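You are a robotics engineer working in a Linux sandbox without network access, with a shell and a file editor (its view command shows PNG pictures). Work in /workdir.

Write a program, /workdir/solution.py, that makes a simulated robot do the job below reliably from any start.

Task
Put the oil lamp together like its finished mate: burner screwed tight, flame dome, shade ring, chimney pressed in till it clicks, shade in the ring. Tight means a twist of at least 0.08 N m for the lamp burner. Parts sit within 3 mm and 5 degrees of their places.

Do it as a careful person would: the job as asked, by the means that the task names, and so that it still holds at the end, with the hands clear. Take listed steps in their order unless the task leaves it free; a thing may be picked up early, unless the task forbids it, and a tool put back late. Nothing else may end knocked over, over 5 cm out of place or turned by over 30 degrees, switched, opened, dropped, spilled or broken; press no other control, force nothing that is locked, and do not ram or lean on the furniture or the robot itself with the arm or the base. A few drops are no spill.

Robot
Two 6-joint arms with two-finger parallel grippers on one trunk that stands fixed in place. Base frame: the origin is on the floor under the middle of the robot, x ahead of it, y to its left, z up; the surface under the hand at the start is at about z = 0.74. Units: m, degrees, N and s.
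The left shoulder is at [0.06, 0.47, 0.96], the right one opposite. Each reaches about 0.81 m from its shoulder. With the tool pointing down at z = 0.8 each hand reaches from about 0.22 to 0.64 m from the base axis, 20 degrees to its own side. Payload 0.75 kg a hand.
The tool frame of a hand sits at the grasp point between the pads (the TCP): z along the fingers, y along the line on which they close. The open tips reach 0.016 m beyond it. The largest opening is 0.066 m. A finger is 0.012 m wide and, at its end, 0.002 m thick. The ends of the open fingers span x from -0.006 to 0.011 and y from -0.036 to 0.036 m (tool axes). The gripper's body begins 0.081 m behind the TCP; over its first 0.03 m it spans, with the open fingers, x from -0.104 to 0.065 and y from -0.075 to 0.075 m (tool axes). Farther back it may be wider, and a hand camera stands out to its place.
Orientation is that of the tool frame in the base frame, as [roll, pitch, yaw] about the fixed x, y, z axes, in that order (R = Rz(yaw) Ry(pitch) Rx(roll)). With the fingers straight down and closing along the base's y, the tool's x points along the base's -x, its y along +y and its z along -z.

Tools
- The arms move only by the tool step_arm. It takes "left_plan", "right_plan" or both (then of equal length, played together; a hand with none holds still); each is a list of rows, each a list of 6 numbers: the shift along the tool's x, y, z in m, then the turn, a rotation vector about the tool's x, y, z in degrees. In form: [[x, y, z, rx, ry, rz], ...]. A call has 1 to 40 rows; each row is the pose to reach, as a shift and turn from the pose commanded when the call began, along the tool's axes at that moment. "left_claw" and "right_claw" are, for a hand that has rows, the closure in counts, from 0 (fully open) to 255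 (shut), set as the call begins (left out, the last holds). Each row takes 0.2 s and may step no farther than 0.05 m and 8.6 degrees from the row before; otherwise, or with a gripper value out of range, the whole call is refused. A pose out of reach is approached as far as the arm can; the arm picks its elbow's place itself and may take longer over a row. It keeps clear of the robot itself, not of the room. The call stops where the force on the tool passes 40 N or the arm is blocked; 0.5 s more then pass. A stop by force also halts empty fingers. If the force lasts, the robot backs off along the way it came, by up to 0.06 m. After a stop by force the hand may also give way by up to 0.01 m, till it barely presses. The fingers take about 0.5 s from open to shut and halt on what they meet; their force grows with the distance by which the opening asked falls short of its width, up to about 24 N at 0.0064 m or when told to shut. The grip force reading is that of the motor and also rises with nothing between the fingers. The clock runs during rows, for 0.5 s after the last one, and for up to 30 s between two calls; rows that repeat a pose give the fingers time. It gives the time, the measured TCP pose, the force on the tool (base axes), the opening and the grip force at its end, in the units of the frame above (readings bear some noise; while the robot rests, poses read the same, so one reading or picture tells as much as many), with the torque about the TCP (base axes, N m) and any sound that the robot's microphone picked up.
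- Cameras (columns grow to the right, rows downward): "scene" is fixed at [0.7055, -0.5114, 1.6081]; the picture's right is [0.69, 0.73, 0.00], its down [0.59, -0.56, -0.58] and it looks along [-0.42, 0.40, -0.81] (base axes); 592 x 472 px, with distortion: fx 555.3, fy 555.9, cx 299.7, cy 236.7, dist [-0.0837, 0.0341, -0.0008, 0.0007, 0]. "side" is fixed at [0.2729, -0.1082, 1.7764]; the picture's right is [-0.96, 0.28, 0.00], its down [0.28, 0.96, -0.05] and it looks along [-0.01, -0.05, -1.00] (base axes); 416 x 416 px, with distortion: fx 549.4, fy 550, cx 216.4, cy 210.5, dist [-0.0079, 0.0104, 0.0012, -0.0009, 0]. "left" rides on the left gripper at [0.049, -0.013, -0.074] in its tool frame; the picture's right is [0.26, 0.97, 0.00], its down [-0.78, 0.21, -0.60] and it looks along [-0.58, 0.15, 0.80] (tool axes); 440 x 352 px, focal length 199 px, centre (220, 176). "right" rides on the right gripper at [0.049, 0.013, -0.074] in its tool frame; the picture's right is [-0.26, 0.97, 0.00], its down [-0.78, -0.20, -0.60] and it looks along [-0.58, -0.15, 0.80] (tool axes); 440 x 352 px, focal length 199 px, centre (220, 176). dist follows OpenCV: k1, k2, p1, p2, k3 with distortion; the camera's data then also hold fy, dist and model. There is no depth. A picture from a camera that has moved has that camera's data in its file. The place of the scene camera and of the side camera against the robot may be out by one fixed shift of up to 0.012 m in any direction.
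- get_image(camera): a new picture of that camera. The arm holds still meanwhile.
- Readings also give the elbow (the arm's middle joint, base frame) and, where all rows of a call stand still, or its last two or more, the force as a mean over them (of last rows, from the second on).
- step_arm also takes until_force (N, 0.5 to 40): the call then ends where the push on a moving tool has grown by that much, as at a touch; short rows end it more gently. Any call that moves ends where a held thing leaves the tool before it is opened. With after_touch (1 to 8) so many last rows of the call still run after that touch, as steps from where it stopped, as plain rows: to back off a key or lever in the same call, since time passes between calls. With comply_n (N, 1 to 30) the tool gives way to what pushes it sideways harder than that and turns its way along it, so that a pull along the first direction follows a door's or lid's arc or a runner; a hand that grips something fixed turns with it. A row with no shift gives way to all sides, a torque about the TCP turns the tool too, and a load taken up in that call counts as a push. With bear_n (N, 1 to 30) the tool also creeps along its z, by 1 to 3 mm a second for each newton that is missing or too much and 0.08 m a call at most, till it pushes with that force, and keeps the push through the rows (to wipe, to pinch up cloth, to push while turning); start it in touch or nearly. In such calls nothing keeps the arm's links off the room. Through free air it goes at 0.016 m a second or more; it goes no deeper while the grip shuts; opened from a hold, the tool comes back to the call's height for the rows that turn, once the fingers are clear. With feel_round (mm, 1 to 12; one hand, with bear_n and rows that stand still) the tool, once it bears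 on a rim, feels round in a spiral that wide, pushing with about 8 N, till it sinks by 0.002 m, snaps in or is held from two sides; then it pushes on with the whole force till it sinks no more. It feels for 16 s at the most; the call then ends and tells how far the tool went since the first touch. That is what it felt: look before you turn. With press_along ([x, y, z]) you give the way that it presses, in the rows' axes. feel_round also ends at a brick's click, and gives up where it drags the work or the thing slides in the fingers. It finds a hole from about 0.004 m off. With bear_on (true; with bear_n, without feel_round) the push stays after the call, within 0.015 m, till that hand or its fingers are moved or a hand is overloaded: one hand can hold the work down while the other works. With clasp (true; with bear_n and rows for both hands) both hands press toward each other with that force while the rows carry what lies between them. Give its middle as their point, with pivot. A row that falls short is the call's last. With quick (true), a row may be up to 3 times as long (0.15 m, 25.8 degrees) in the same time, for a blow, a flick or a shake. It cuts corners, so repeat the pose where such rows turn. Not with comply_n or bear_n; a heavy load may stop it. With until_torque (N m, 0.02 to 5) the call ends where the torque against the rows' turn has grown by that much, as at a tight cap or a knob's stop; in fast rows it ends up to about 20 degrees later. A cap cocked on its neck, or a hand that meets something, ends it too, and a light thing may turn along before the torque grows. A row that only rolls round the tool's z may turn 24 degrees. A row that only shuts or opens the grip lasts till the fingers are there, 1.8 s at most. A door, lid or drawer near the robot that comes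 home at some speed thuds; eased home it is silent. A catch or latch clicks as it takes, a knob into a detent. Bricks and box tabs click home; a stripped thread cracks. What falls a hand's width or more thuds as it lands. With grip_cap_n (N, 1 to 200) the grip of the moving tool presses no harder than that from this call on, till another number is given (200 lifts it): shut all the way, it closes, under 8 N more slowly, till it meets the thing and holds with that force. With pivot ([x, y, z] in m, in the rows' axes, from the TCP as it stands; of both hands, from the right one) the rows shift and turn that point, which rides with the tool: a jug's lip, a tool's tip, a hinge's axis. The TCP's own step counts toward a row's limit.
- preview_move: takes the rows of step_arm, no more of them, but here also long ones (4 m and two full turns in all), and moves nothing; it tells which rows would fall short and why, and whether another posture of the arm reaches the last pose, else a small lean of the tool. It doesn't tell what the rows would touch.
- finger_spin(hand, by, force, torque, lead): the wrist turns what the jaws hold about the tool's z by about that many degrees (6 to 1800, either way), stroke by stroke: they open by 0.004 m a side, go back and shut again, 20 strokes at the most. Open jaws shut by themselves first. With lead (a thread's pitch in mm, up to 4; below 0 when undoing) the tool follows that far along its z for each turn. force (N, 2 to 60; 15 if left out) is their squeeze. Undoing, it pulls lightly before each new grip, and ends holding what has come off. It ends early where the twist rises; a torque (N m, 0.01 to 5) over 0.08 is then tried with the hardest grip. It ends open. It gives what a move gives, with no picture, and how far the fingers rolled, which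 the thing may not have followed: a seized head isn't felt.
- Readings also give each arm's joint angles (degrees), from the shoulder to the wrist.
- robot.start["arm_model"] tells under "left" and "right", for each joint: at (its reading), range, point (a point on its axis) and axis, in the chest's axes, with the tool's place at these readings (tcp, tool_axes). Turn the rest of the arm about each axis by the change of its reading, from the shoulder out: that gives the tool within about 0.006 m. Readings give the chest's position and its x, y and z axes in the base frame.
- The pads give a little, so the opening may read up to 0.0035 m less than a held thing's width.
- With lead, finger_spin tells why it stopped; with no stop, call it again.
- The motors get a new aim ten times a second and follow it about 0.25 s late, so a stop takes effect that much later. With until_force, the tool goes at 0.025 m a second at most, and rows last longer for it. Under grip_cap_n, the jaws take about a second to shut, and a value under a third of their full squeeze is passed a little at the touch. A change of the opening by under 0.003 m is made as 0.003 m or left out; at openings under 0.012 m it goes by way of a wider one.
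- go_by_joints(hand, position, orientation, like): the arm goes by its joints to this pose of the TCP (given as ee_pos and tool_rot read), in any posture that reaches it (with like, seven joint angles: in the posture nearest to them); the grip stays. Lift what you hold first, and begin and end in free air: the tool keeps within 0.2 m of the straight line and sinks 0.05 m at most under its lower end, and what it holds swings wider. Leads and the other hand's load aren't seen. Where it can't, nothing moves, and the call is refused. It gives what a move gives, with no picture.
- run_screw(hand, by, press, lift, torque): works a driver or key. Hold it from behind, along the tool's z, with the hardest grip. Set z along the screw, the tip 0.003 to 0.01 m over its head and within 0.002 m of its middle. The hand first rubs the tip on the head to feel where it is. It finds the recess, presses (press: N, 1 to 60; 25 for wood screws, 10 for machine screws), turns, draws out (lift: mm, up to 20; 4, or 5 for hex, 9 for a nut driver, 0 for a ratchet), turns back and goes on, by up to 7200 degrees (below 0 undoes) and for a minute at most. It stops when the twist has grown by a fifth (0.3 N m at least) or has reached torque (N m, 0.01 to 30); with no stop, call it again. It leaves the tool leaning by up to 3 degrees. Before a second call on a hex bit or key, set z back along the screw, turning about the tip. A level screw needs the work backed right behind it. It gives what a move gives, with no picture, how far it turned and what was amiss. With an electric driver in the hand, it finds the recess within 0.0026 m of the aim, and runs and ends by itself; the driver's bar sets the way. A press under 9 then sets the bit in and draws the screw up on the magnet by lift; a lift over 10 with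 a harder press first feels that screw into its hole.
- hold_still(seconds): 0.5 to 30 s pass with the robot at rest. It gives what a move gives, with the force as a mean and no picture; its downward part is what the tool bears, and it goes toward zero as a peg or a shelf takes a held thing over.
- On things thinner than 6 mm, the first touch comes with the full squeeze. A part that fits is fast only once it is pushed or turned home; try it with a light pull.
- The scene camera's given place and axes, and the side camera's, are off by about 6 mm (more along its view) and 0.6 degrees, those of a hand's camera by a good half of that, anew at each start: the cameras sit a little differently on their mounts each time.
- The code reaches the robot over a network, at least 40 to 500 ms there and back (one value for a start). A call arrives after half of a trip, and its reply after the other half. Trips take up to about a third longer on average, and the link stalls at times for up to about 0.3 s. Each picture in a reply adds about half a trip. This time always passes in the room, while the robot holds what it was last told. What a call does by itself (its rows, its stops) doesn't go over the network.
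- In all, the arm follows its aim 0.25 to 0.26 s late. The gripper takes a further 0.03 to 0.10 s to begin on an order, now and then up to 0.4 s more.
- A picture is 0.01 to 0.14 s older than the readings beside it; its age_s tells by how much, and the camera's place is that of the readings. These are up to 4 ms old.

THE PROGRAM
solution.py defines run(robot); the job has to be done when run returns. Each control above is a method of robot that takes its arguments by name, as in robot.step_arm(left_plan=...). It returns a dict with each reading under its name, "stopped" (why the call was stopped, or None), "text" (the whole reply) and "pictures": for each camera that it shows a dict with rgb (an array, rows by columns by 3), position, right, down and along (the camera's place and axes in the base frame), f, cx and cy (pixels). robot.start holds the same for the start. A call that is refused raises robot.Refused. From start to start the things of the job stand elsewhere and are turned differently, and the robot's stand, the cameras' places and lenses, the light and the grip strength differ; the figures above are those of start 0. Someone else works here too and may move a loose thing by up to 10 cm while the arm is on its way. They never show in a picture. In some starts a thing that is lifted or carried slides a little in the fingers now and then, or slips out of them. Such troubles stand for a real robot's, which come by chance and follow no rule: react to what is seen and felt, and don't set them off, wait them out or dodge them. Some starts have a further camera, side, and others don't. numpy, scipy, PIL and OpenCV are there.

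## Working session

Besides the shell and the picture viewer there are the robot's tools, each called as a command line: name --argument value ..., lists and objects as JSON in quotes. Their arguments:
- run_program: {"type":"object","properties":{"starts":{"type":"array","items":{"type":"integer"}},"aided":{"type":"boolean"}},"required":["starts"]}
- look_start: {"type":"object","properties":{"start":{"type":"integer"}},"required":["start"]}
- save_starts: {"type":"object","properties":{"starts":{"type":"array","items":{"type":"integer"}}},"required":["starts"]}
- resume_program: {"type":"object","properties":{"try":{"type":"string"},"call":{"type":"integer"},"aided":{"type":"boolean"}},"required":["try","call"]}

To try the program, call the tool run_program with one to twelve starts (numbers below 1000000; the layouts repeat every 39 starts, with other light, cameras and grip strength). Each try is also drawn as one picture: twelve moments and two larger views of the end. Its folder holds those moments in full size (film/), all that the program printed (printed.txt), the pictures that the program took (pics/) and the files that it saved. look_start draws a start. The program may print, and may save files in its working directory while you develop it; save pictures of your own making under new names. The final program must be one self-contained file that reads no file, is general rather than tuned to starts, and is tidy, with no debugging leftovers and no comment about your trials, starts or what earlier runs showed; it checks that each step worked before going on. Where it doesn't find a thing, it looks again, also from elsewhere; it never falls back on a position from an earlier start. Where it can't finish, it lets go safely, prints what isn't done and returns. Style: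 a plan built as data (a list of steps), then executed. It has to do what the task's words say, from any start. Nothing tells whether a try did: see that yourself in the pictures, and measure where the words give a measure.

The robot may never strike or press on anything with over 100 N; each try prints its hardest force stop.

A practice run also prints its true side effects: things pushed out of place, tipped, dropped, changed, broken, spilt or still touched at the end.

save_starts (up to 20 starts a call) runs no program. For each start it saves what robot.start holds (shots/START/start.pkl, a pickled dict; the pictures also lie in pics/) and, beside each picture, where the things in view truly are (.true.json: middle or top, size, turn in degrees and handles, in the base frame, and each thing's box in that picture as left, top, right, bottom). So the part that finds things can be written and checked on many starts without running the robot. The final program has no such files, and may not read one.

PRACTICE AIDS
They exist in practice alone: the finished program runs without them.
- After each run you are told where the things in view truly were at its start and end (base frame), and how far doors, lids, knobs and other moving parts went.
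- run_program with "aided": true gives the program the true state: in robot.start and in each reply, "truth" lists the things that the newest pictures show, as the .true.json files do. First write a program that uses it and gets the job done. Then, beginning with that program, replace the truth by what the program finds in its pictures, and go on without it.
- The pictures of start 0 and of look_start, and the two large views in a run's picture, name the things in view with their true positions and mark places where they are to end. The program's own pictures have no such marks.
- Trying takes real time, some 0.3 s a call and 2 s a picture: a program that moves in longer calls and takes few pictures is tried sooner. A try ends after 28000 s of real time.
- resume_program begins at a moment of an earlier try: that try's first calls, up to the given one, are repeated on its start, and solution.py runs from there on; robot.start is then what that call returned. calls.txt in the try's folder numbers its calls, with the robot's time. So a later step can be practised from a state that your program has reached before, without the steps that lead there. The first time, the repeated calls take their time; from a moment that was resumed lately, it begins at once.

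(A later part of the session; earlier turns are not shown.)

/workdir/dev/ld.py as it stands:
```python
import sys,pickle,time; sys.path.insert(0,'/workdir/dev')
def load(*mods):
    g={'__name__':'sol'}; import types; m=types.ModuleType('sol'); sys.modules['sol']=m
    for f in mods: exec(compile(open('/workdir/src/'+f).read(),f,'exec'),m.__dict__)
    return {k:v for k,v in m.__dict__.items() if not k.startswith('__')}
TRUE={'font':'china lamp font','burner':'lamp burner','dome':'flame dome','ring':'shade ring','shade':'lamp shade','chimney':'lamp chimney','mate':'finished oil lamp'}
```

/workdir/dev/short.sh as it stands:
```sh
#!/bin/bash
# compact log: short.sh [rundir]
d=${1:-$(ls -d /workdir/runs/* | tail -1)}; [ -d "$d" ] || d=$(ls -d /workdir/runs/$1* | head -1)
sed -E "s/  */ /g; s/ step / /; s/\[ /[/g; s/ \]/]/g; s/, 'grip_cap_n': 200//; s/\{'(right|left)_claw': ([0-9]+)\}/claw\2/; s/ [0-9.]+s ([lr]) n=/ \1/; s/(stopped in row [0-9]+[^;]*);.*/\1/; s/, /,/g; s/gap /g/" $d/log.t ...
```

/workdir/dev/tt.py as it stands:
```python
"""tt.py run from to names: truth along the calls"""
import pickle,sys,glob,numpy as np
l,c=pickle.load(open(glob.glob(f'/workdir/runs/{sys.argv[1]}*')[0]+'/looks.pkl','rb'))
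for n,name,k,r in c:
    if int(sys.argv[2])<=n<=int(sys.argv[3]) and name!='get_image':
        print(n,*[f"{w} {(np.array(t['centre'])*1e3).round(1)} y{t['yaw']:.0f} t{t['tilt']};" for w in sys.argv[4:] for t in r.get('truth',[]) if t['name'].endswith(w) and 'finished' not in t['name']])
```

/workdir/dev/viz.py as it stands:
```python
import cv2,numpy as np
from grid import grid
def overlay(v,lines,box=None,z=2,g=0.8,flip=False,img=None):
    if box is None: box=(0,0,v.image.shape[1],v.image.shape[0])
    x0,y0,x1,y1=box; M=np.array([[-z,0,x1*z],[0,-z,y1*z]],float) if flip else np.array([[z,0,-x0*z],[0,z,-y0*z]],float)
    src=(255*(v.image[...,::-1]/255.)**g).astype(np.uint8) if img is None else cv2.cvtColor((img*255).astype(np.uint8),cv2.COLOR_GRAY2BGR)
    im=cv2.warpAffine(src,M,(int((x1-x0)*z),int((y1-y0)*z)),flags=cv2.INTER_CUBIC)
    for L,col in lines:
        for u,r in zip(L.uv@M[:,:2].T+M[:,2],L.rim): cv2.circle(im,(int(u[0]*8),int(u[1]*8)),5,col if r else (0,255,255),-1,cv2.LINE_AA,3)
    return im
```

```bash
cd /workdir; dev/short.sh | cut -c1-190 | sed -n '/STEP screw/,/STEP set the flame/p' | grep -v 'claw0'
```

```text
STEP screw the burner tight
>> pick burner ('right',0.64,0,[39.0,49.0,57.0,0.0,74.0,6.0])
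#8 r32 [490.4 -120.1 826.4] g66.0 F [-14.9,-11.6,1.3] [0.12,-0.21,-0.04]
fingers right True [0.31 2.65 -0.84]
#9 look right sh:0.86/0.4/2 ma:0.89/1.0/5 bu:0.95/1.0/2 | err sh[-4.6 1.6 0.5] bu[-5. 1.2 0.]
turn burner 0.68 0.0 -21 -76.0
>> pick burner ('right',0.46,0,[39.0,48.0,59.0,-0.0,73.0,15.0])
#11 r2 [494.3 -128.3 827.8] g66.0 F [17.5,13.4,-3.3] [-0.23,0.16,0.09]
#12 look right sh:0.86/0.5/2 ma:0.95/0.7/1 bu:0.95/1.0/3 ch:0.75/0.3/1 | err sh[-5.3 1.1 0.5] bu[-5.2 1.1 0.] ch[-5.8 0.1 0.]
#13 r6 [493.8 -127. 805.9] g66.0 F [1.3,0.6,4.1] [-0.2,0.17,0.03]
 settle [0.3 0.07 0.64] [0. 0.13 -0.32] q [39. 50. 60. 0. 70. 15.]
#14 look right sh:0.84/0.3/1 ma:0.95/0.8/1 bu:0.91/1.0/2 ch:0.88/0.2/1 | err sh[-5.1 1.2 0.5] bu[-5.1 1.1 0.] ch[-5.9 0.3 0.]
#15 r8 [493. -128.1 763.8] g66.0 F [-3.0,-2.6,3.2] [-0.07,0.23,-0.03]
#16 r4 [493.2 -127.5 761.7] g66.0 F [-3.6,-2.8,2.7] [-0.16,0.17,0.01]
#17 r5 [495. -126.6 764.3] g66.0 F [-6.0,-3.8,3.1] [-0.16,0.19,0.0]
#18 r4 [494.6 -126.7 764.2] g66.0 F [0.9,-0.1,1.0] [-0.03,-0.07,0.0]
 settle [0.52 0.3 -0.15] [0.13 0.2 0.26] q [38. 54. 61. 0. 65. 14.]
#19 look right ma:0.92/0.6/1 bu:0.84/1.0/3 | err bu[-4.5 0.1 0.]
#20 r3 claw255 [494.3 -128.2 764.5] g56.1 F [-7.7,-6.1,2.0] [0.18,-0.16,-0.05]
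PRINT Trouble when I came to screw the burner tight: the burner is not between the fingers.
>> recover
#21 r3 claw31 [494.3 -127.4 764.3] g58.1 F [1.7,1.7,1.4] [-0.18,0.19,-0.01]
#22 r8 [493.7 -127.9 813.1] g58.0 F [4.4,2.7,-5.9] [0.15,-0.21,0.0]
#23 look right sh:0.86/0.4/1 ma:0.94/0.6/0 ch:0.84/0.3/1 | err sh[-5.5 1. 0.5] ch[-6.4 0.3 0.]
search burner ['right'] True [0.6] [0.483,-0.126,0.76]
>> pick burner ('right',0.46,0,[39.0,48.0,59.0,-0.0,73.0,10.0])
#25 r1 [489. -121.6 828.1] g66.0 F [15.0,11.7,-3.9] [0.12,-0.18,-0.02]
#26 look right sh:0.85/0.4/3 ma:0.95/1.0/2 bu:0.91/1.0/3 | err sh[-6.1 1.5 0.5] bu[-5.5 1. 0.]
turn burner 0.62 0.0 -21 -76.0
>> pick burner ('right',0.46,0,[39.0,48.0,59.0,-0.0,73.0,16.0])
#28 r1 [490.4 -123.3 830.] g66.0 F [-12.8,-10.4,0.9] [0.22,-0.1,-0.02]
#29 look right sh:0.87/0.5/1 ma:0.93/0.8/1 bu:0.94/1.0/2 ch:0.89/0.3/1 | err sh[-6.1 1.5 0.5] bu[-5.6 0.9 0.] ch[-6.8 0.6 0.]
#30 r6 [491.7 -123.2 805.9] g66.0 F [0.4,0.4,4.3] [-0.22,0.12,0.03]
 settle [1.13 -0.64 0.44] [0.04 -0.11 0.05] q [39. 50. 61. -0. 70. 16.]
#31 look right sh:0.84/0.3/0 ma:0.94/0.8/1 bu:0.91/1.0/4 ch:0.93/0.2/0 | err sh[-6. 1.6 0.5] bu[-5.5 1. 0.] ch[-6.8 0.6 0.]
#32 r8 [492.5 -123.4 767.5] g66.0 F [-1.5,-1.6,6.0] [-0.3,0.19,0.06]
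#33 r3 [494.5 -123.4 767.] g66.0 F [5.8,3.2,5.3] [-0.27,0.18,0.02]
#34 r3 [494. -123.5 767.3] g66.0 F [15.0,11.0,-3.3] [-0.25,0.16,0.02]
#35 r3 [493.4 -123.6 767.6] g66.0 F [15.8,10.7,-3.4] [-0.31,0.11,0.06]
#36 r5 [491.9 -121.8 767.2] g66.0 F [-9.1,-6.7,4.3] [-0.15,0.2,0.01]
#37 r3 [491.7 -122.2 766.8] g66.0 F [15.0,12.3,-3.9] [-0.25,0.13,0.02]
#38 r3 [491.9 -122.3 766.9] g66.0 F [15.6,11.4,-3.3] [-0.26,0.12,0.1]
#39 r3 [491.2 -124.1 765.2] g66.0 F [6.9,5.9,-3.6] [-0.08,-0.03,0.01]
 settle [0.04 -0.1 1.02] [0.76 -0.66 0.24] q [39. 53. 63. 0. 63. 15.]
#40 look right ma:0.94/0.6/1 bu:0.82/1.0/5 | err bu[-6.4 0.1 0.]
#41 r4 [491.2 -124.1 765.4] g66.0 F [8.6,5.6,-2.8] [-0.06,0.04,0.03]
#42 r4 [490.2 -123.9 763.6] g66.0 F [4.4,3.1,-4.4] [0.08,-0.23,0.04]
#43 r4 [490.8 -123.4 764.2] g66.0 F [4.1,3.4,-3.7] [-0.1,0.23,-0.01]
 settle [-0.26 -0.76 -0.38] [1.23 -0.57 -0.23] q [39. 53. 64. 1. 63. 15.]
#44 look right ma:0.93/0.7/2 bu:0.85/1.0/1 | err bu[-6.4 0.2 0.]
#45 r3 claw255 [492. -121.9 764.3] g45.6 F [12.9,10.2,0.7] [-0.1,0.25,-0.01]
#46 look right ma:0.93/0.4/0 bu:0.87/0.7/1 | err bu[-6.4 1. 0.4]t2.6/3
#47 r8 [490.4 -122.9 800.3] g45.6 F [5.1,4.0,-6.9] [0.17,-0.2,0.01]
#48 look right sh:0.81/0.3/0 bu:0.86/0.7/0 ma:0.96/0.5/0 ch:0.77/0.3/0 | err sh[-6.3 1.5 0.5] bu[-6. 1.3 0.5]t2.6/3 ch[-7. 0.7 0.]
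#49 r17 [293.9 -106.7 889.8] g45.6 F [0.5,0.7,3.8] [-0.12,0.13,-0.01]
#50 look right fo:1.00/0.7/1 bu:0.71/0.7/0 ri:0.95/1.0/1 do:0.87/0.4/1 | err fo[-6.6 0.5 0.] do[-5.3 -0.5 0.5] ri[-5.6 -0.2 0.5] bu[-6.6 0.1 -0.5]t0.2/1
>> align right burner 0.011
#51 r7 [296.4 -108.7 865.2] g45.6 F [0.8,2.0,2.6] [-0.2,0.12,0.02]
 settle [-0. -0.14 1.42] [0.09 0.04 0.22] q [57. 23. 97. -0. 61. -18.]
#52 look right fo:1.00/0.6/1 bu:0.84/0.7/0 ri:0.96/1.0/1 | err fo[-6.8 0.8 0.] ri[-5.7 0.1 0.5] bu[-6.8 0.1 -0.1]t0.2/1
MARK offered burner 52
>> sink right burner 0.005
#53 r6 [297.5 -107.9 856.5] g45.6 F [-0.3,-0.4,11.0] [-0.1,-0.04,-0.03]
 misfit [-1.48 -0.09 3.39] 0.4
#54 r5 [297.1 -108.3 856.2] g45.6 F [3.5,6.3,23.6] [-0.39,0.13,-0.05]
 press 16 moved [0.07 -0.17 0.29 -0.09 -0.29 0.14] lag [0.03 -1.31 -0.77 0.02 -0.2 -0.03]
#55 r20 {'until_torque': 0.1} [296.9 -119.5 855.4] g45.6 F [2.9,5.3,24.6] [-0.24,0.25,0.12]
>> regrip right
>> leave right burner font 0.023455927189950522
#57 r6 [296.4 -121.1 876.4] g65.6 F [0.7,1.3,-6.4] [0.18,-0.19,0.02]
#58 r15 [296.6 -119.8 879.4] g65.6 F [3.3,5.5,-3.6] [-0.1,0.12,-0.03]
#59 look right fo:0.95/0.8/3 bu:0.75/1.0/1 do:0.92/1.0/3 | err fo[-7.5 1.4 0.] do[-4.9 0.3 0.5] bu[-8. 1.5 -0.7]t0.7/0
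#60 r5 [292. -113.4 874.] g65.6 F [-1.8,-3.6,2.1] [-0.24,0.14,0.06]
#61 r3 [290.9 -115. 870.3] g65.6 F [-1.6,-1.0,2.7] [0.11,-0.07,-0.01]
#62 r4 [292.1 -116.1 869.9] g65.6 F [1.0,1.6,3.3] [-0.15,0.2,-0.03]
#63 r5 [289.6 -116.8 870.4] g65.6 F [-2.3,-3.2,2.5] [-0.21,0.05,0.04]
#64 r4 [292. -115.8 869.6] g65.6 F [-3.9,-4.3,1.7] [-0.06,0.14,-0.02]
#65 r5 [291.2 -117.1 870.9] g65.6 F [-2.2,-4.2,2.4] [-0.2,0.18,0.01]
#66 r4 [292.3 -115.4 870.4] g65.6 F [-2.6,-4.0,1.5] [-0.01,-0.03,0.0]
 settle [0.22 -0.04 -1.09] [0.13 -0.21 -0.12] q [57. 20. 100. 1. 59. -151.]
#67 r3 claw255 [292.6 -115.5 870.3] g39.4 F [-1.9,-1.8,3.2] [0.01,0.01,0.02]
#68 r5 [292.5 -115.6 870.] g39.3 F [2.6,3.3,19.2] [0.24,0.13,-0.05]
 press 16 moved [0.1 0. 0.02 -0.28 -0.03 0.17] lag [0.09 -1.2 -0.9 0.41 -0.35 0.05]
#69 r38 {'until_torque': 0.1} [296.9 -117.9 868.] g39.4 F [4.0,7.1,19.3] [0.05,-0.26,0.09]
>> regrip right
>> leave right burner font 0.009629429621441792
#71 r5 [294.1 -123.6 867.7] g66.0 F [5.5,6.9,-4.2] [0.18,-0.18,0.03]
#72 r15 [294.3 -125. 868.5] g66.0 F [3.3,4.4,-3.8] [0.16,-0.17,0.01]
#73 look right fo:0.90/0.8/2 bu:0.82/0.9/2 do:0.85/1.0/0 | err fo[-6.4 1. 0.] do[-4.9 0.1 0.5] bu[-7.2 1.5 -0.7]t0.4/0
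#74 137.5s go_b r n=0 [294.3 -125. 868.7] g66.0 F [0.3,-0.6,-1.0] [-0.08,0.0,0.04]
#75 r5 [291.4 -116.4 870.2] g66.0 F [-2.3,-4.1,3.2] [-0.15,0.21,-0.04]
#76 r4 [291. -116.4 868.3] g66.0 F [-5.8,-7.6,1.1] [-0.09,0.05,0.0]
#77 r5 [293.2 -115.9 870.8] g66.0 F [-1.3,-1.0,2.9] [-0.22,0.15,0.0]
 settle [0.51 -0.43 0.31] [0.09 0.25 -0.21] q [57. 20. 100. 1. 60. -151.]
#78 r3 claw255 [293.1 -115.9 870.6] g39.0 F [-3.9,-5.8,2.2] [0.2,-0.17,0.03]
#79 r5 [293.1 -115.9 870.3] g39.0 F [4.0,6.6,20.8] [0.0,0.27,-0.02]
 press 16 moved [0.17 0.08 -0.02 -0.38 -0.04 0.16] lag [0.16 -1.14 -0.83 0.34 -0.35 0.08]
#80 r38 {'until_torque': 0.1} [296.2 -117.2 867.8] g39.0 F [3.5,6.9,18.5] [0.0,0.09,0.09]
>> regrip right
>> leave right burner font 0.008280004804908026
#82 r4 [294.6 -123. 868.1] g66.0 F [5.8,9.1,-3.0] [0.03,-0.1,0.04]
#83 r15 [294.9 -124.4 868.4] g66.0 F [6.8,8.6,-3.1] [-0.25,0.09,0.02]
#84 look right fo:0.89/0.8/1 bu:0.81/1.0/2 do:0.88/1.0/0 | err fo[-6.6 0.6 0.] do[-4.9 0. 0.5] bu[-7.4 0.7 -0.7]t0.4/0
#85 167.6s go_b r n=0 [294.7 -124.6 868.1] g66.0 F [0.2,-0.1,-1.2] [-0.12,0.08,-0.01]
#86 r5 [290.8 -117.2 868.9] g66.0 F [-3.8,-3.8,1.7] [-0.23,0.09,0.02]
#87 r4 [291.9 -115.6 868.7] g66.0 F [-1.4,-2.7,1.9] [-0.26,0.12,0.04]
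 settle [-0.18 0.39 -0.21] [0.16 -0.1 0.08] q [57. 20. 100. 0. 59. -152.]
#88 r3 claw255 [292.3 -115.8 868.6] g39.0 F [-5.4,-6.9,2.4] [0.09,0.0,-0.05]
#89 r5 [292.5 -116.2 867.6] g39.0 F [2.0,3.1,20.1] [-0.17,0.07,0.02]
 press 16 moved [0.27 0.11 0.01 -0.72 -0.03 0.21] lag [0.26 -1.12 -0.73 -0.07 -0.34 0.12]
#90 r38 {'until_torque': 0.1} [296.6 -117.9 865.2] g39.0 F [5.3,7.8,17.7] [-0.16,-0.02,0.1]
>> regrip right
>> leave right burner font 0.009126888103110603
#92 r5 [297.2 -119. 874.] g66.0 F [-1.0,0.2,-7.2] [0.17,-0.16,0.0]
#93 r15 [299.2 -118.2 876.5] g66.0 F [1.9,3.0,-5.7] [0.12,-0.15,-0.01]
#94 look right fo:0.96/0.8/2 bu:0.81/1.0/3 do:0.92/1.0/1 | err fo[-7.3 1.9 0.] do[-4.8 0.2 0.5] bu[-7.3 1.6 0.7]t0.8/0
#95 r5 [295.9 -114.5 870.7] g66.0 F [-1.6,-1.5,3.1] [-0.24,0.07,0.04]
#96 r2 [296. -114.1 869.9] g66.0 F [-1.6,-1.9,3.9] [-0.22,0.04,0.05]
 settle [0.57 0.55 1.21] [0.06 -0. -0.13] q [56. 21. 99. 1. 60. -152.]
#97 r3 claw255 [297.2 -113.7 869.5] g39.3 F [-1.0,-3.2,4.7] [0.24,-0.03,-0.04]
#98 r5 [297.1 -114.5 868.4] g39.2 F [1.9,4.7,18.8] [-0.21,0.15,0.01]
 press 16 moved [0.28 0.11 0.07 -0.79 0.04 0.17] lag [0.27 -1.14 -0.72 0.02 -0.17 0.11]
#99 r38 {'until_torque': 0.1} [296.6 -112.3 867.5] g39.2 F [-1.6,-3.2,-1.8] [0.12,-0.21,-0.05] stopped in row 8 (right hand): the torque grew by the amount asked
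#100 r5 [296.6 -112.3 867.2] g39.0 F [0.2,1.0,14.8] [0.02,-0.09,-0.07]
 press 16 moved [0.14 -0.01 0.04 -0.42 -0.13 0.1] lag [0.13 -1.25 -0.73 0.03 -0.24 0.04]
#101 r31 {'until_torque': 0.1} [296.9 -112.4 867.1] g39.0 F [-0.8,-0.9,-0.7] [0.05,-0.06,-0.05] stopped in row 3 (right hand): the torque grew by the amount asked
>> leave right burner font
#103 r7 [296.9 -112. 902.3] g66.0 F [1.0,1.5,-7.1] [0.21,-0.13,0.0]
#104 look right fo:0.94/0.8/1 bu:0.89/1.0/3 ri:0.89/0.9/1 do:0.90/1.0/2 | err fo[-6.8 1.1 0.] do[-4.7 -0.1 0.5] ri[-5.4 0.6 0.5] bu[-7.3 1.1 0.8]t2.1/0
 seat burner [1.21 0.33 2.05]
MARK burner 104
STEP set the flame dome on the burner
```

View /workdir/runs/022_start2/film.png

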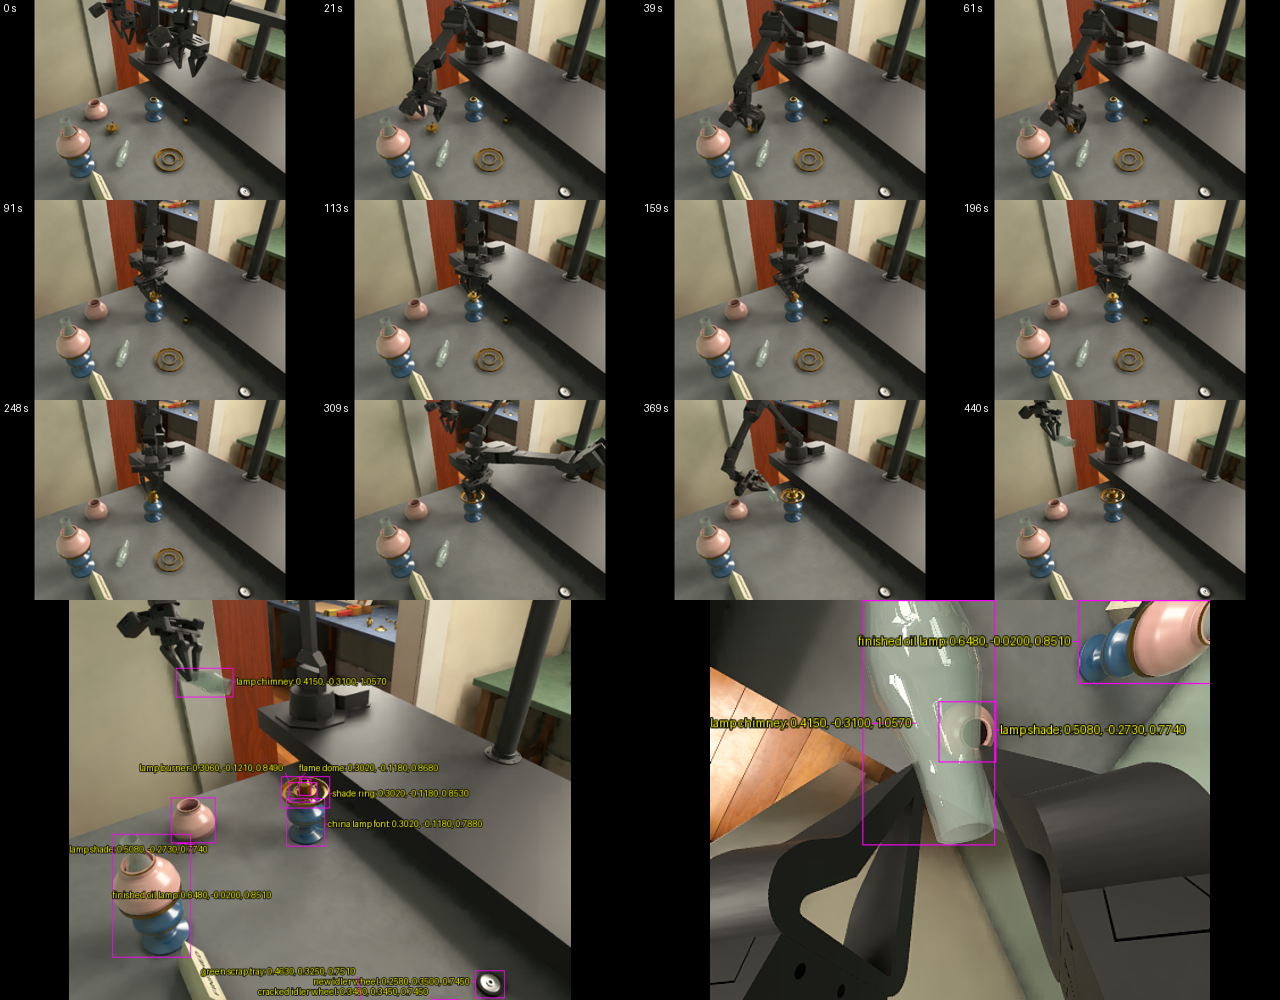

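```bash
cd /workdir; grep -E '^#(70|71|72|81|82|83) ' runs/022_start2/log.txt | cut -c1-400; dev/short.sh | cut -c1-190 | sed -n '/STEP set the flame/,$p' | grep -v 'claw0' | head -170; cd dev; python3 rl.py 022 9:burner:50 9:burner:50- 9:burner:50=brass
```

```text
#70 130.5s step r n=3 {'right_claw': 0, 'grip_cap_n': 200} [ 296.8 -117.8  868.2] gap 66.0 F [-2.4, -2.3, -0.1] [0.14, -0.13, 0.03] right hand out of reach, approached as far as the arm can: row 1 (row 1: the arm can't take that pose from this posture; short by 0.0 m and 3.0 degrees)
#71 132.3s step r n=5  [ 294.1 -123.6  867.7] gap 66.0 F [5.5, 6.9, -4.2] [0.18, -0.18, 0.03]
#72 136.1s step r n=15  [ 294.3 -125.   868.5] gap 66.0 F [3.3, 4.4, -3.8] [0.16, -0.17, 0.01]
#81 160.8s step r n=3 {'right_claw': 0, 'grip_cap_n': 200} [ 296.1 -117.1  868. ] gap 66.0 F [-1.6, -3.6, -0.7] [0.11, -0.11, 0.01] right hand out of reach, approached as far as the arm can: row 1 (row 1: the arm can't take that pose from this posture; short by 0.0 m and 3.0 degrees)
#82 162.3s step r n=4  [ 294.6 -123.   868.1] gap 66.0 F [5.8, 9.1, -3.0] [0.03, -0.1, 0.04]
#83 166.1s step r n=15  [ 294.9 -124.4  868.4] gap 66.0 F [6.8, 8.6, -3.1] [-0.25, 0.09, 0.02]
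STEP set the flame dome on the burner
>> pick dome ('right',0.76,20,[65.0,39.0,77.0,20.0,72.0,-116.0])
#105 r3 claw93 [297. -111.5 903.] g42.0 F [3.0,4.3,-4.8] [-0.04,0.05,0.0]
#106 r3 [299.5 -108. 955.1] g42.0 F [3.5,4.3,-3.7] [0.1,-0.04,0.03]
#107 216.0s go_b r n=0 [214.6 9.3 933.9] g42.0 F [-6.0,-11.6,-1.8] [0.1,-0.16,-0.07]
#108 r5 [209.6 -1.5 837.4] g42.0 F [-4.2,-7.0,2.7] [-0.19,0.06,0.09]
#109 look right do:0.88/1.0/1 | err do[-4.6 -0.7 0.5]
#110 r8 [209. 0.2 794.7] g42.0 F [-0.7,-0.5,2.9] [-0.19,0.08,0.13]
 settle [0.27 0.31 1.] [0.27 -0.38 0.22] q [65. 43. 79. 20. 66. -119.]
#111 look right do:0.94/1.0/0 | err do[-4.7 -0.7 0.5]
#112 r6 [208.8 0.4 773.3] g42.0 F [-3.5,-6.6,3.9] [-0.22,0.1,0.11]
 settle [0.26 0.15 0.95] [0.16 -0.06 0.01] q [65. 46. 79. 21. 64. -120.]
#113 look right do:0.94/1.0/1 | err do[-4.7 -0.8 0.5]
#114 r3 claw255 [209.2 0.5 772.9] g23.8 F [-5.1,-10.8,4.7] [0.12,0.0,-0.08]
#115 look right do:0.97/0.6/1 | err do[-5.1 -1.5 -0.6]t1.3/0
#116 r8 [208.8 -2. 809.7] g23.8 F [-0.6,0.7,-6.9] [0.24,-0.09,-0.1]
#117 look right do:0.94/0.6/0 | err do[-5.1 -1.2 0.5]t0.6/1
#118 r26 [300.2 -116.2 934.] g23.8 F [-0.4,0.0,1.9] [0.03,0.05,-0.02]
#119 look right fo:0.93/0.3/0 sh:0.88/0.2/0 bu:0.88/1.0/7 do:0.93/0.6/0 | err fo[-6.9 0.3 0.] do[-8. -0.4 0.2]t0.2/2 sh[-5.8 1.1 0.5] bu[-7.2 0.3 1.3]t1.6/0
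>> align right dome 0.021
#120 r6 [301.6 -115.1 910.8] g23.8 F [1.2,1.0,4.3] [-0.18,0.18,-0.02]
#121 r3 [301.5 -114.9 910.8] g23.8 F [4.4,5.8,-1.0] [-0.09,-0.02,0.02]
#122 r3 [301.4 -116.4 909.3] g23.8 F [6.5,9.5,-2.4] [-0.24,0.06,0.05]
#123 r4 [300.7 -117.6 908.3] g23.8 F [5.2,7.2,-3.6] [0.22,-0.13,-0.05]
#124 r4 [300.9 -117.1 908.6] g23.8 F [4.8,6.5,-0.8] [-0.22,0.11,0.05]
 settle [0.09 -0.1 0.57] [0.21 0.06 -0.39] q [55. 8. 113. 4. 40. -9.]
#125 look right fo:0.94/0.4/1 bu:0.93/0.9/4 do:0.89/0.6/0 | err fo[-7.2 0.2 0.] do[-7.7 -1. 0.8]t0.2/2 bu[-7.2 0.3 1.5]t1.8/0
MARK offered dome 125
>> sink right dome 0
#126 r8 [302.3 -114.7 889.3] g23.8 F [-1.4,-1.2,13.6] [-0.24,0.07,0.05]
 misfit [-1.6 -2.63 1.97] 0.9
>> leave right dome font
#127 r3 claw93 [302.3 -114.7 889.5] g41.8 F [-1.9,-2.4,-0.5] [0.16,-0.14,-0.03]
#128 r7 [300.3 -114.7 912.5] g41.8 F [0.7,0.2,-6.8] [0.21,-0.15,-0.04]
#129 look right fo:0.95/0.3/1 bu:0.92/0.9/1 do:0.80/0.9/1 ri:0.93/0.4/1 ch:0.86/0.3/5 | err fo[-7.3 -0.3 0.] do[-8.1 -0.9 0.1]t1.5/0 ri[-6.6 0.6 0.5] bu[-7.3 -0.2 1.7]t2.0/0 ch[-5.8 -0.7 0.]
 seat dome [0.63 0.68 1.48]
MARK dome 129
STEP set the shade ring on the burner
>> pick ring ('left',0.57,20,[42.0,27.0,102.0,24.0,40.0,-66.0])
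#130 l3 claw15 [219.8 470.3 1021.2] g62.0 F [0.6,-0.3,0.1] [-0.08,0.01,0.02]
#131 r22 [225.4 -466.2 1025.6] g41.8 F [6.1,0.6,3.8] [-0.02,-0.21,0.0]
#132 l24 [373.1 118.4 826.] g62.0 F [-6.6,5.4,1.6] [-0.08,-0.09,0.04]
#133 look left ri:0.77/0.9/2 ma:0.84/0.3/1 fo:0.87/0.7/1 sh:0.95/1.0/0 bu:0.66/0.5/2 ch:0.76/0.4/2 do:0.69/0.7/0 | err fo[-7. -1.4 0.] do[-7.6 -1.8 -0.1]t1.4/0 ri[-5.6 -1.1 0.5] sh[-5.6 -0.1
turn ring 0.62 0.0 149 180.0
>> pick ring ('left',0.5,20,[40.0,32.0,92.0,24.0,55.0,-95.0])
#134 l3 claw15 [373.5 118.1 826.] g62.0 F [-7.0,5.0,1.3] [-0.06,-0.11,0.03]
#135 l4 [381.7 119.4 823.2] g62.0 F [-7.9,5.4,1.8] [-0.02,-0.22,0.03]
#136 look left ri:0.80/0.9/1 fo:0.84/1.0/0 bu:0.74/0.6/1 ch:0.75/0.4/2 do:0.79/0.7/0 | err fo[-7. -1.3 0.] do[-7.6 -1.7 -0.1]t1.2/0 ri[-5.6 -1.3 0.5] bu[-6.8 -1. 1.3]t1.8/0 ch[-4.3 -1.8 0.]
#137 l8 [381.2 116.2 774.1] g62.0 F [1.1,-0.1,3.4] [0.05,0.19,-0.11]
#138 l4 [378.8 118. 772.] g62.0 F [0.9,-0.6,1.1] [-0.1,-0.12,0.15]
 settle [-1.09 0.61 0.05] [0.27 0.05 -0.68] q [40. 38. 93. 26. 49. -99.]
#139 look left ri:0.75/0.9/0 fo:0.55/1.0/0 bu:0.81/0.5/2 | err fo[-7. -1.3 0.] ri[-5.5 -1.3 0.5] bu[-6.8 -1. 1.2]t1.8/0
#140 l5 [379.8 118. 759.1] g62.0 F [0.7,0.1,3.1] [0.05,0.26,-0.04]
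 settle [0.05 0.5 0.97] [-0.07 -0.07 -0.25] q [40. 40. 93. 27. 47. -100.]
#141 look left ri:0.76/0.8/0 fo!:0.47/1.0/-1 bu:0.80/0.4/1 | err ri[-5.5 -1.3 0.5] bu[-6.8 -1. 1.1]t1.7/0
#142 l3 claw255 [379.9 118.1 758.8] g46.4 F [-3.5,2.9,6.8] [-0.13,-0.16,0.12]
#143 look left ri:0.79/0.7/0 fo!:0.49/1.0/-1 bu:0.64/0.4/0 | err ri[-5.5 -1.2 0.6]t0.0/0 bu[-6.8 -1.1 1.2]t1.6/0
#144 l8 [380.8 117.9 798.3] g46.4 F [0.9,-0.2,-7.9] [-0.12,-0.16,0.12]
#145 look left ri:0.78/0.7/0 fo:0.82/1.0/0 bu:0.93/0.6/1 ch:0.82/0.3/0 do:0.95/0.3/0 | err fo[-7. -1.3 0.] do[-7.6 -1.8 -0.1]t1.1/0 ri[-5.9 -1.1 -0.1]t0.1/0 bu[-6.8 -1. 1.]t1.6/0 ch[-4.3 -2.
#146 l23 [297. -120.3 916.5] g46.4 F [-3.9,10.9,0.5] [0.05,0.1,-0.01]
#147 look left ri:0.82/0.7/0 fo:0.97/0.2/0 bu:0.89/0.4/2 do:0.94/0.5/6 ch:0.94/0.2/1 | err fo[-7. -1.5 0.] do[-7.3 -1.3 -0.4]t1.7/0 ri[-7. -0.9 0.1]t0.5/0 bu[-6.8 -1.3 1.2]t1.5/0 ch[-4.5 -1.
>> align left ring 0.025
#148 l6 [299.9 -117.7 890.4] g46.4 F [-0.5,-1.6,3.3] [0.27,0.01,-0.01]
#149 l4 [299.7 -117.5 888.7] g46.4 F [-5.5,12.0,-0.7] [-0.12,-0.15,0.02]
#150 l5 [300.6 -117.8 890.3] g46.4 F [1.3,-4.3,2.8] [0.24,0.13,-0.02]
#151 l4 [299.3 -117.9 888.6] g46.4 F [-5.3,10.4,0.5] [-0.06,-0.13,-0.02]
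#152 l5 [299.6 -118. 887.6] g46.4 F [2.8,-6.2,2.6] [0.17,0.17,0.01]
#153 l5 [299.1 -117.6 887.6] g46.4 F [2.7,-7.1,3.4] [0.3,0.02,0.01]
#154 l5 [302.6 -117.5 890.7] g46.4 F [2.0,-4.0,3.4] [0.14,0.15,0.02]
#155 l4 [300.1 -118.4 890.4] g46.4 F [1.9,-4.5,2.6] [0.23,0.02,-0.04]
 settle [-0.42 0.14 -1.36] [-0.04 0.7 0.24] q [67. 49. 47. 3. 64. -5.]
#156 look left ri:0.84/0.7/0 fo:0.90/0.3/1 bu:0.82/0.7/2 do:0.77/0.7/2 | err fo[-6.9 -1.3 0.] do[-7.2 -0.9 -0.3]t1.7/0 ri[-6.8 -1.4 0.2]t0.8/1 bu[-6.8 -1.2 1.1]t1.5/0
MARK offered ring 156
>> sink left ring 0
#157 l9 [299.8 -120.4 868.9] g46.4 F [3.5,-7.0,12.0] [0.28,0.24,-0.04]
 misfit [-0.62 2.41 2.46] 0.8
#158 l10 [299.1 -118.6 868.6] g46.4 F [-6.4,15.4,0.9] [-0.23,-0.08,-0.03]
#159 l4 [299.8 -120.4 868.9] g46.4 F [1.6,-2.4,10.3] [-0.05,-0.01,-0.03]
 misfit [-0.58 2.31 2.74] 0.9
#160 l10 [299.4 -118.6 868.7] g46.4 F [-6.7,17.1,2.1] [-0.22,-0.08,-0.04]
#161 l4 [299.6 -120.1 868.7] g46.4 F [-7.4,17.3,5.0] [-0.13,-0.11,0.02]
 misfit [-0.47 1.63 1.95] 0.6
>> leave left ring font
#162 l3 claw15 [299.4 -120.2 868.8] g62.4 F [-2.0,4.9,-1.3] [-0.16,-0.2,0.03]
#163 l8 [298.6 -120.6 911.9] g62.4 F [3.8,-6.4,-4.4] [-0.27,0.0,-0.01]
#164 look left ri:0.81/0.9/0 fo:0.90/0.2/2 bu:0.81/0.4/0 sh:0.96/0.4/0 do:0.84/0.9/1 ch:0.92/0.1/0 | err fo[-6.1 -0.3 0.] do[-6.4 0.2 -0.3]t1.7/0 ri[-6.3 -1.1 -0.8]t0.3/0 sh[-5.8 -0.2 0.5] b
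 seat ring [0.82 1.91 0.26]
MARK ring 164
STEP press the chimney in till it clicks
>> pick chimney ('right',1.73,67,[46.0,45.0,69.0,7.0,36.0,-12.0])
#165 r3 claw62 [222.7 -466.5 1024.] g49.8 F [-0.7,-1.3,-2.0] [0.08,-0.22,0.03]
#166 l32 [226.6 472.9 1026.7] g62.4 F [5.3,1.0,2.8] [-0.11,-0.21,0.0]
#167 r31 [492.6 -9.6 836.2] g49.8 F [-6.0,-4.9,2.4] [-0.14,0.12,0.06]
#168 look right ma:0.94/0.5/1 ch:0.73/0.8/2 | err ch[-4.9 -1.7 0.]
#169 r6 [491.9 -10.9 808.7] g49.8 F [-0.5,-1.0,3.8] [-0.07,0.08,0.04]
 settle [-1.29 -0.7 -1.98] [-0.09 0.39 -0.2] q [46. 48. 70. 7. 33. -11.]
#170 look right ma:0.93/0.3/0 ch:0.64/1.0/6 | err ch[-4.7 -1.3 0.]
#171 r4 [493.4 -11.4 806.9] g49.8 F [-2.4,-2.2,2.3] [-0.14,0.23,0.04]
#172 r5 [491.6 -10. 806.8] g49.8 F [-0.7,-0.7,3.3] [-0.21,0.17,0.0]
#173 r5 [493.9 -11.2 808.7] g49.8 F [-6.3,-5.9,2.5] [0.09,-0.26,-0.01]
 settle [0.1 -1.43 -2.11] [-0.11 0.36 -0.18] q [46. 48. 70. 7. 33. -12.]
#174 look right ma:0.98/0.3/1 ch:0.70/1.0/3 | err ch[-4.6 -1.1 0.]
#175 r7 [495. -10.4 768.9] g49.8 F [-2.6,-3.2,3.2] [-0.2,0.1,0.07]
 settle [0.53 -0.39 -0.46] [-0.15 0.15 -0.19] q [46. 52. 69. 7. 29. -12.]
#176 look right ch:0.79/1.0/13 | err ch[-5. -1.2 0.]
#177 r4 [493.3 -10.5 768.1] g49.8 F [-1.0,-0.5,0.4] [0.2,-0.13,-0.06]
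 settle [0.04 -0.41 -0.8] [-0.3 0.31 0.03] q [46. 52. 69. 7. 29. -12.]
#178 look right ch:0.66/1.0/4 | err ch[-5.1 -1.3 0.]
#179 r3 claw255 [493.1 -10.5 767.9] g27.4 F [2.1,1.6,1.1] [-0.11,0.01,0.05]
#180 look right ch:0.75/0.6/2 | err ch[-6.7 -1.8 1.2]t95.8/97
#181 r8 [492.2 -12. 803.7] g28.1 F [2.2,2.2,-7.3] [0.16,-0.14,-0.02]
#182 look right ma:0.94/0.3/1 ch!:0.63/0.5/1 | err
>> set_down right chimney
#183 r38 [354.1 -273.7 860.] g28.1 F [-3.6,-1.1,3.3] [0.01,-0.08,-0.12]
#184 look right ri:0.75/0.5/1 fo:0.95/0.9/1 bu:0.85/0.3/1 ch!:0.03/0.7/-1 | err fo[-6. -0.3 0.] ri[-6.2 -0.9 -0.8]t0.2/0 bu[-5.8 -0.1 1.1]t1.4/0
#185 r7 [355.7 -273.1 830.4] g28.1 F [-7.1,-1.5,3.3] [0.05,0.05,-0.01]
#186 look right fo:0.96/0.9/0 ch!:0.16/0.5/-1 | err fo[-6. -0.3 0.]
#187 r6 [358.4 -275. 820.] g27.9 F [-6.7,-3.2,14.4] [-0.15,0.1,0.09]
 misfit [-47.02 153.55 -111.98] 0.2
>> leave right chimney None
#188 r3 claw62 [356.9 -272.2 814.8] g49.9 F [-4.3,-2.0,3.6] [0.07,0.11,0.1]
#189 r8 [358. -272.5 861.] g49.9 F [10.6,2.4,-7.0] [-0.12,-0.1,-0.02]
#190 look right ri:0.72/0.5/2 fo:0.96/0.7/1 bu:0.91/0.3/1 ch!:0.12/1.0/-1 | err fo[-5.9 -0.3 0.] ri[-6.1 -0.7 -0.9]t0.3/0 bu[-5.6 -0.1 1.]t1.4/0
#191 look scene ms:0.79/1.0/1 ma:0.85/0.8/2 fo:0.91/0.9/0 sh:0.90/1.0/0 ri:0.79/0.9/3 bu:0.78/0.5/1 do:0.64/0.9/0 ch!:0.35/0.6/-1 | err fo[-5.7 -0.3 0.] do[-5.8 0.2 -0.4]t1.7/0 ri[-6. -0.8 -
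#192 look side ms:0.93/1.0/1 ma:0.90/0.8/0 fo:0.92/0.5/1 sh:0.97/0.9/0 ri:0.87/0.9/1 do:0.58/0.8/1 ch!:0.43/0.7/-1 | err fo[-5.6 -0.5 0.] do[-5.7 0.1 -0.4]t1.6/0 ri[-5.9 -0.9 -0.9]t0.4/0 sh[
search chimney ['right','scene','side'] True [0.92 0.92 0.52] [0.387,-0.313,0.76]
>> pick chimney ('right',1.53,67,[9.0,29.0,101.0,25.0,71.0,40.0])
#193 r3 claw62 [357.1 -272.6 862.5] g49.9 F [5.6,1.1,-4.7] [-0.05,-0.05,-0.02]
#194 r14 [417.8 -334.8 829.1] g49.9 F [-8.8,-1.2,1.7] [0.05,-0.05,-0.07]
#195 look right ch:0.79/0.8/7 sh:0.90/0.2/1 ch:0.66/1.0/1 | err sh[-6. 0.1 0.5] ch[-5.2 0.4 0.]
#196 r6 [418.9 -333.9 806.1] g49.9 F [-0.2,-1.0,3.6] [-0.04,0.21,0.14]
#197 r4 [416. -333.1 806.4] g49.9 F [-1.4,0.8,2.1] [0.05,-0.25,-0.08]
 settle [-1.22 0.64 2.24] [0.11 0.54 0.03] q [9. 32. 101. 26. 69. 39.]
#198 look right sh:0.98/0.2/1 ch:0.62/1.0/1 | err sh[-6. 0. 0.5] ch[-5.2 0.4 -0.]
#199 r8 [418.1 -334.2 764.5] g49.9 F [-8.1,-0.6,4.0] [0.0,0.21,0.15]
#200 r2 [418.9 -334.1 764.1] g49.9 F [-5.6,-1.2,4.2] [-0.03,0.21,0.13]
#201 r4 [418. -334.7 763.5] g49.9 F [-0.4,0.0,1.9] [-0.02,0.01,-0.01]
 settle [0.61 -0.56 0.42] [0.07 0.06 -0.04] q [9. 37. 101. 27. 63. 36.]
#202 look right ch:0.61/0.7/1 | err ch[-5.4 0.3 -0.]
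#203 r3 claw255 [417.4 -335.6 763.2] g27.6 F [-2.3,-0.9,2.8] [0.01,0.08,0.05]
#204 look right sh:0.93/0.2/4 ch:0.77/0.5/10 | err sh[-6.1 0.2 0.5] ch[-5.3 -1.9 -1.2]t99.6/97
#205 r8 [415.5 -336.4 800.] g27.6 F [-0.8,0.1,-7.6] [0.0,-0.24,-0.13]
#206 look right sh:0.85/0.2/2 ch:0.79/0.5/2 | err sh[-6.1 0.2 0.5] ch[-5.6 -1.8 -0.9]t101.0/97
>> set_down right chimney
#207 r7 [447.9 -332. 933.5] g27.6 F [4.7,0.6,-5.8] [-0.13,-0.13,-0.02]
REFUSED go_by_joints it found no way there; nothing moved
PRINT Trouble when I came to press the chimney in till it clicks: go_by_joints was refused: it found no way there; nothing moved.
>> recover
#208 r3 claw255 [447.9 -331.9 934.7] g27.6 F [6.6,0.5,-5.0] [-0.01,0.05,0.04]
#209 r8 [445.7 -331.3 980.5] g27.6 F [2.2,0.3,-6.7] [0.06,-0.21,-0.11]
#210 look right ma:0.98/0.7/1 sh:0.91/0.6/1 ch:0.82/0.5/5 | err sh[-6.3 -0. 0.5] ch[-4.3 -1.9 -2.2]t90.2/86
>> set_down right chimney
REFUSED go_by_joints it found no way there; nothing moved
PRINT Trouble when I came to press the chimney in till it clicks: go_by_joints was refused: it found no way there; nothing moved.
>> recover
#211 r3 claw255 [446.1 -331.2 982.] g27.6 F [2.7,1.0,-6.4] [0.07,-0.19,-0.14]
#212 r8 [445.2 -332.4 1030.] g27.1 F [-1.3,0.7,-6.7] [0.07,-0.2,-0.12]
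#213 look right ms:1.00/0.2/11 ma:0.78/0.9/3 ch:0.62/0.5/10 sh:0.97/0.7/3 | err sh[-6.7 -0.5 0.5] ch[-2.5 -2.5 -4.4]t90.3/82
>> set_down right chimney
#214 r3 [437.5 -333.4 1070.2] g27.1 F [8.0,1.4,-2.1] [-0.06,-0.21,-0.09]
REFUSED go_by_joints it found no way there; nothing moved
PRINT Trouble when I came to press the chimney in till it clicks: go_by_joints was refused: it found no way there; nothing moved.
>> recover
#215 r3 claw255 [437.4 -333.4 1070.7] g27.1 F [8.0,1.3,0.0] [0.02,0.12,0.08]
>> set_down right chimney
REFUSED go_by_joints it found no way there; nothing moved
PRINT Trouble when I came to press the chimney in till it clicks: go_by_joints was refused: it found no way there; nothing moved.
>> recover
#216 r3 claw255 [437.3 -333.3 1071.4] g27.1 F [7.7,1.2,-0.1] [0.0,0.09,0.1]
>> set_down right chimney
```

View /workdir/out/g.png

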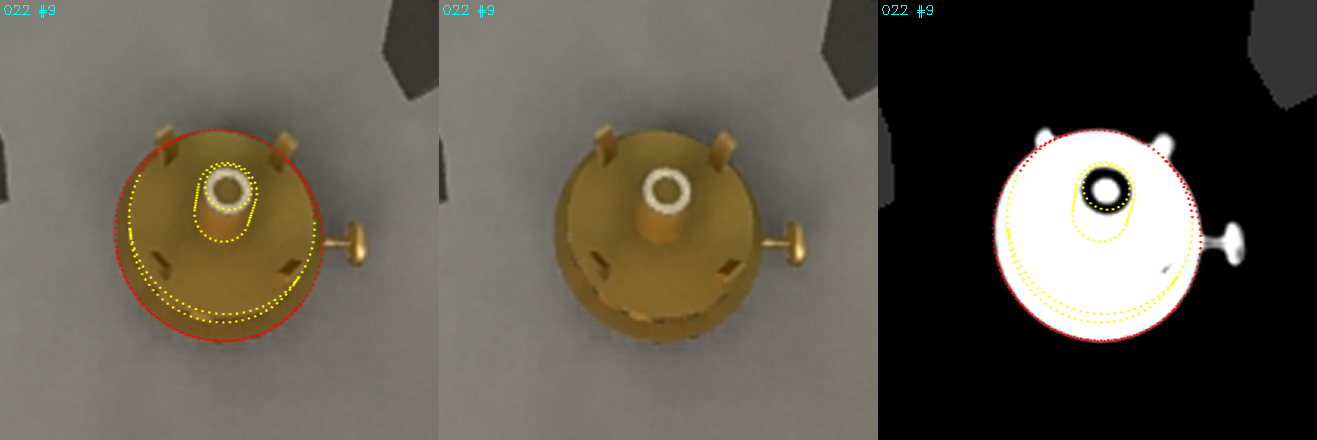

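```bash
cd /workdir/dev; python3 rl.py 022 164:ring:60 164:ring:60- 184:ring:70- 190:ring:70- 191:ring:70- "213:mate shade:70-"; python3 tt.py 022 156 164 ring font burner; cp ../out/g.png ../out/g1.png; python3 rl.py 022 178 180 182 184 186 190 
```

```text
157 ring [ 302. -119.  853.] y-131 t1; font [ 302. -118.  788.] y29 t0; burner [ 301.9 -118.1  849. ] y-35 t1;
158 ring [ 302. -117.  853.] y-131 t0; font [ 302. -118.  788.] y29 t0; burner [ 301.9 -117.1  849. ] y-35 t0;
159 ring [ 302. -119.  853.] y-131 t0; font [ 302. -118.  788.] y29 t0; burner [ 301.9 -118.1  849. ] y-35 t0;
160 ring [ 302. -117.  853.] y-131 t0; font [ 302. -118.  788.] y29 t0; burner [ 301.9 -117.1  849. ] y-35 t0;
161 ring [ 302. -119.  853.] y-131 t0; font [ 302. -118.  788.] y29 t0; burner [ 301.9 -118.1  849. ] y-35 t0;
162 ring [ 302. -118.  853.] y-129 t0; font [ 302. -118.  788.] y29 t0; burner [ 301.9 -118.1  849. ] y-35 t0;
163 ring [ 302. -118.  853.] y-129 t0; font [ 302. -118.  788.] y29 t0; burner [ 301.9 -118.1  849. ] y-35 t0;
```

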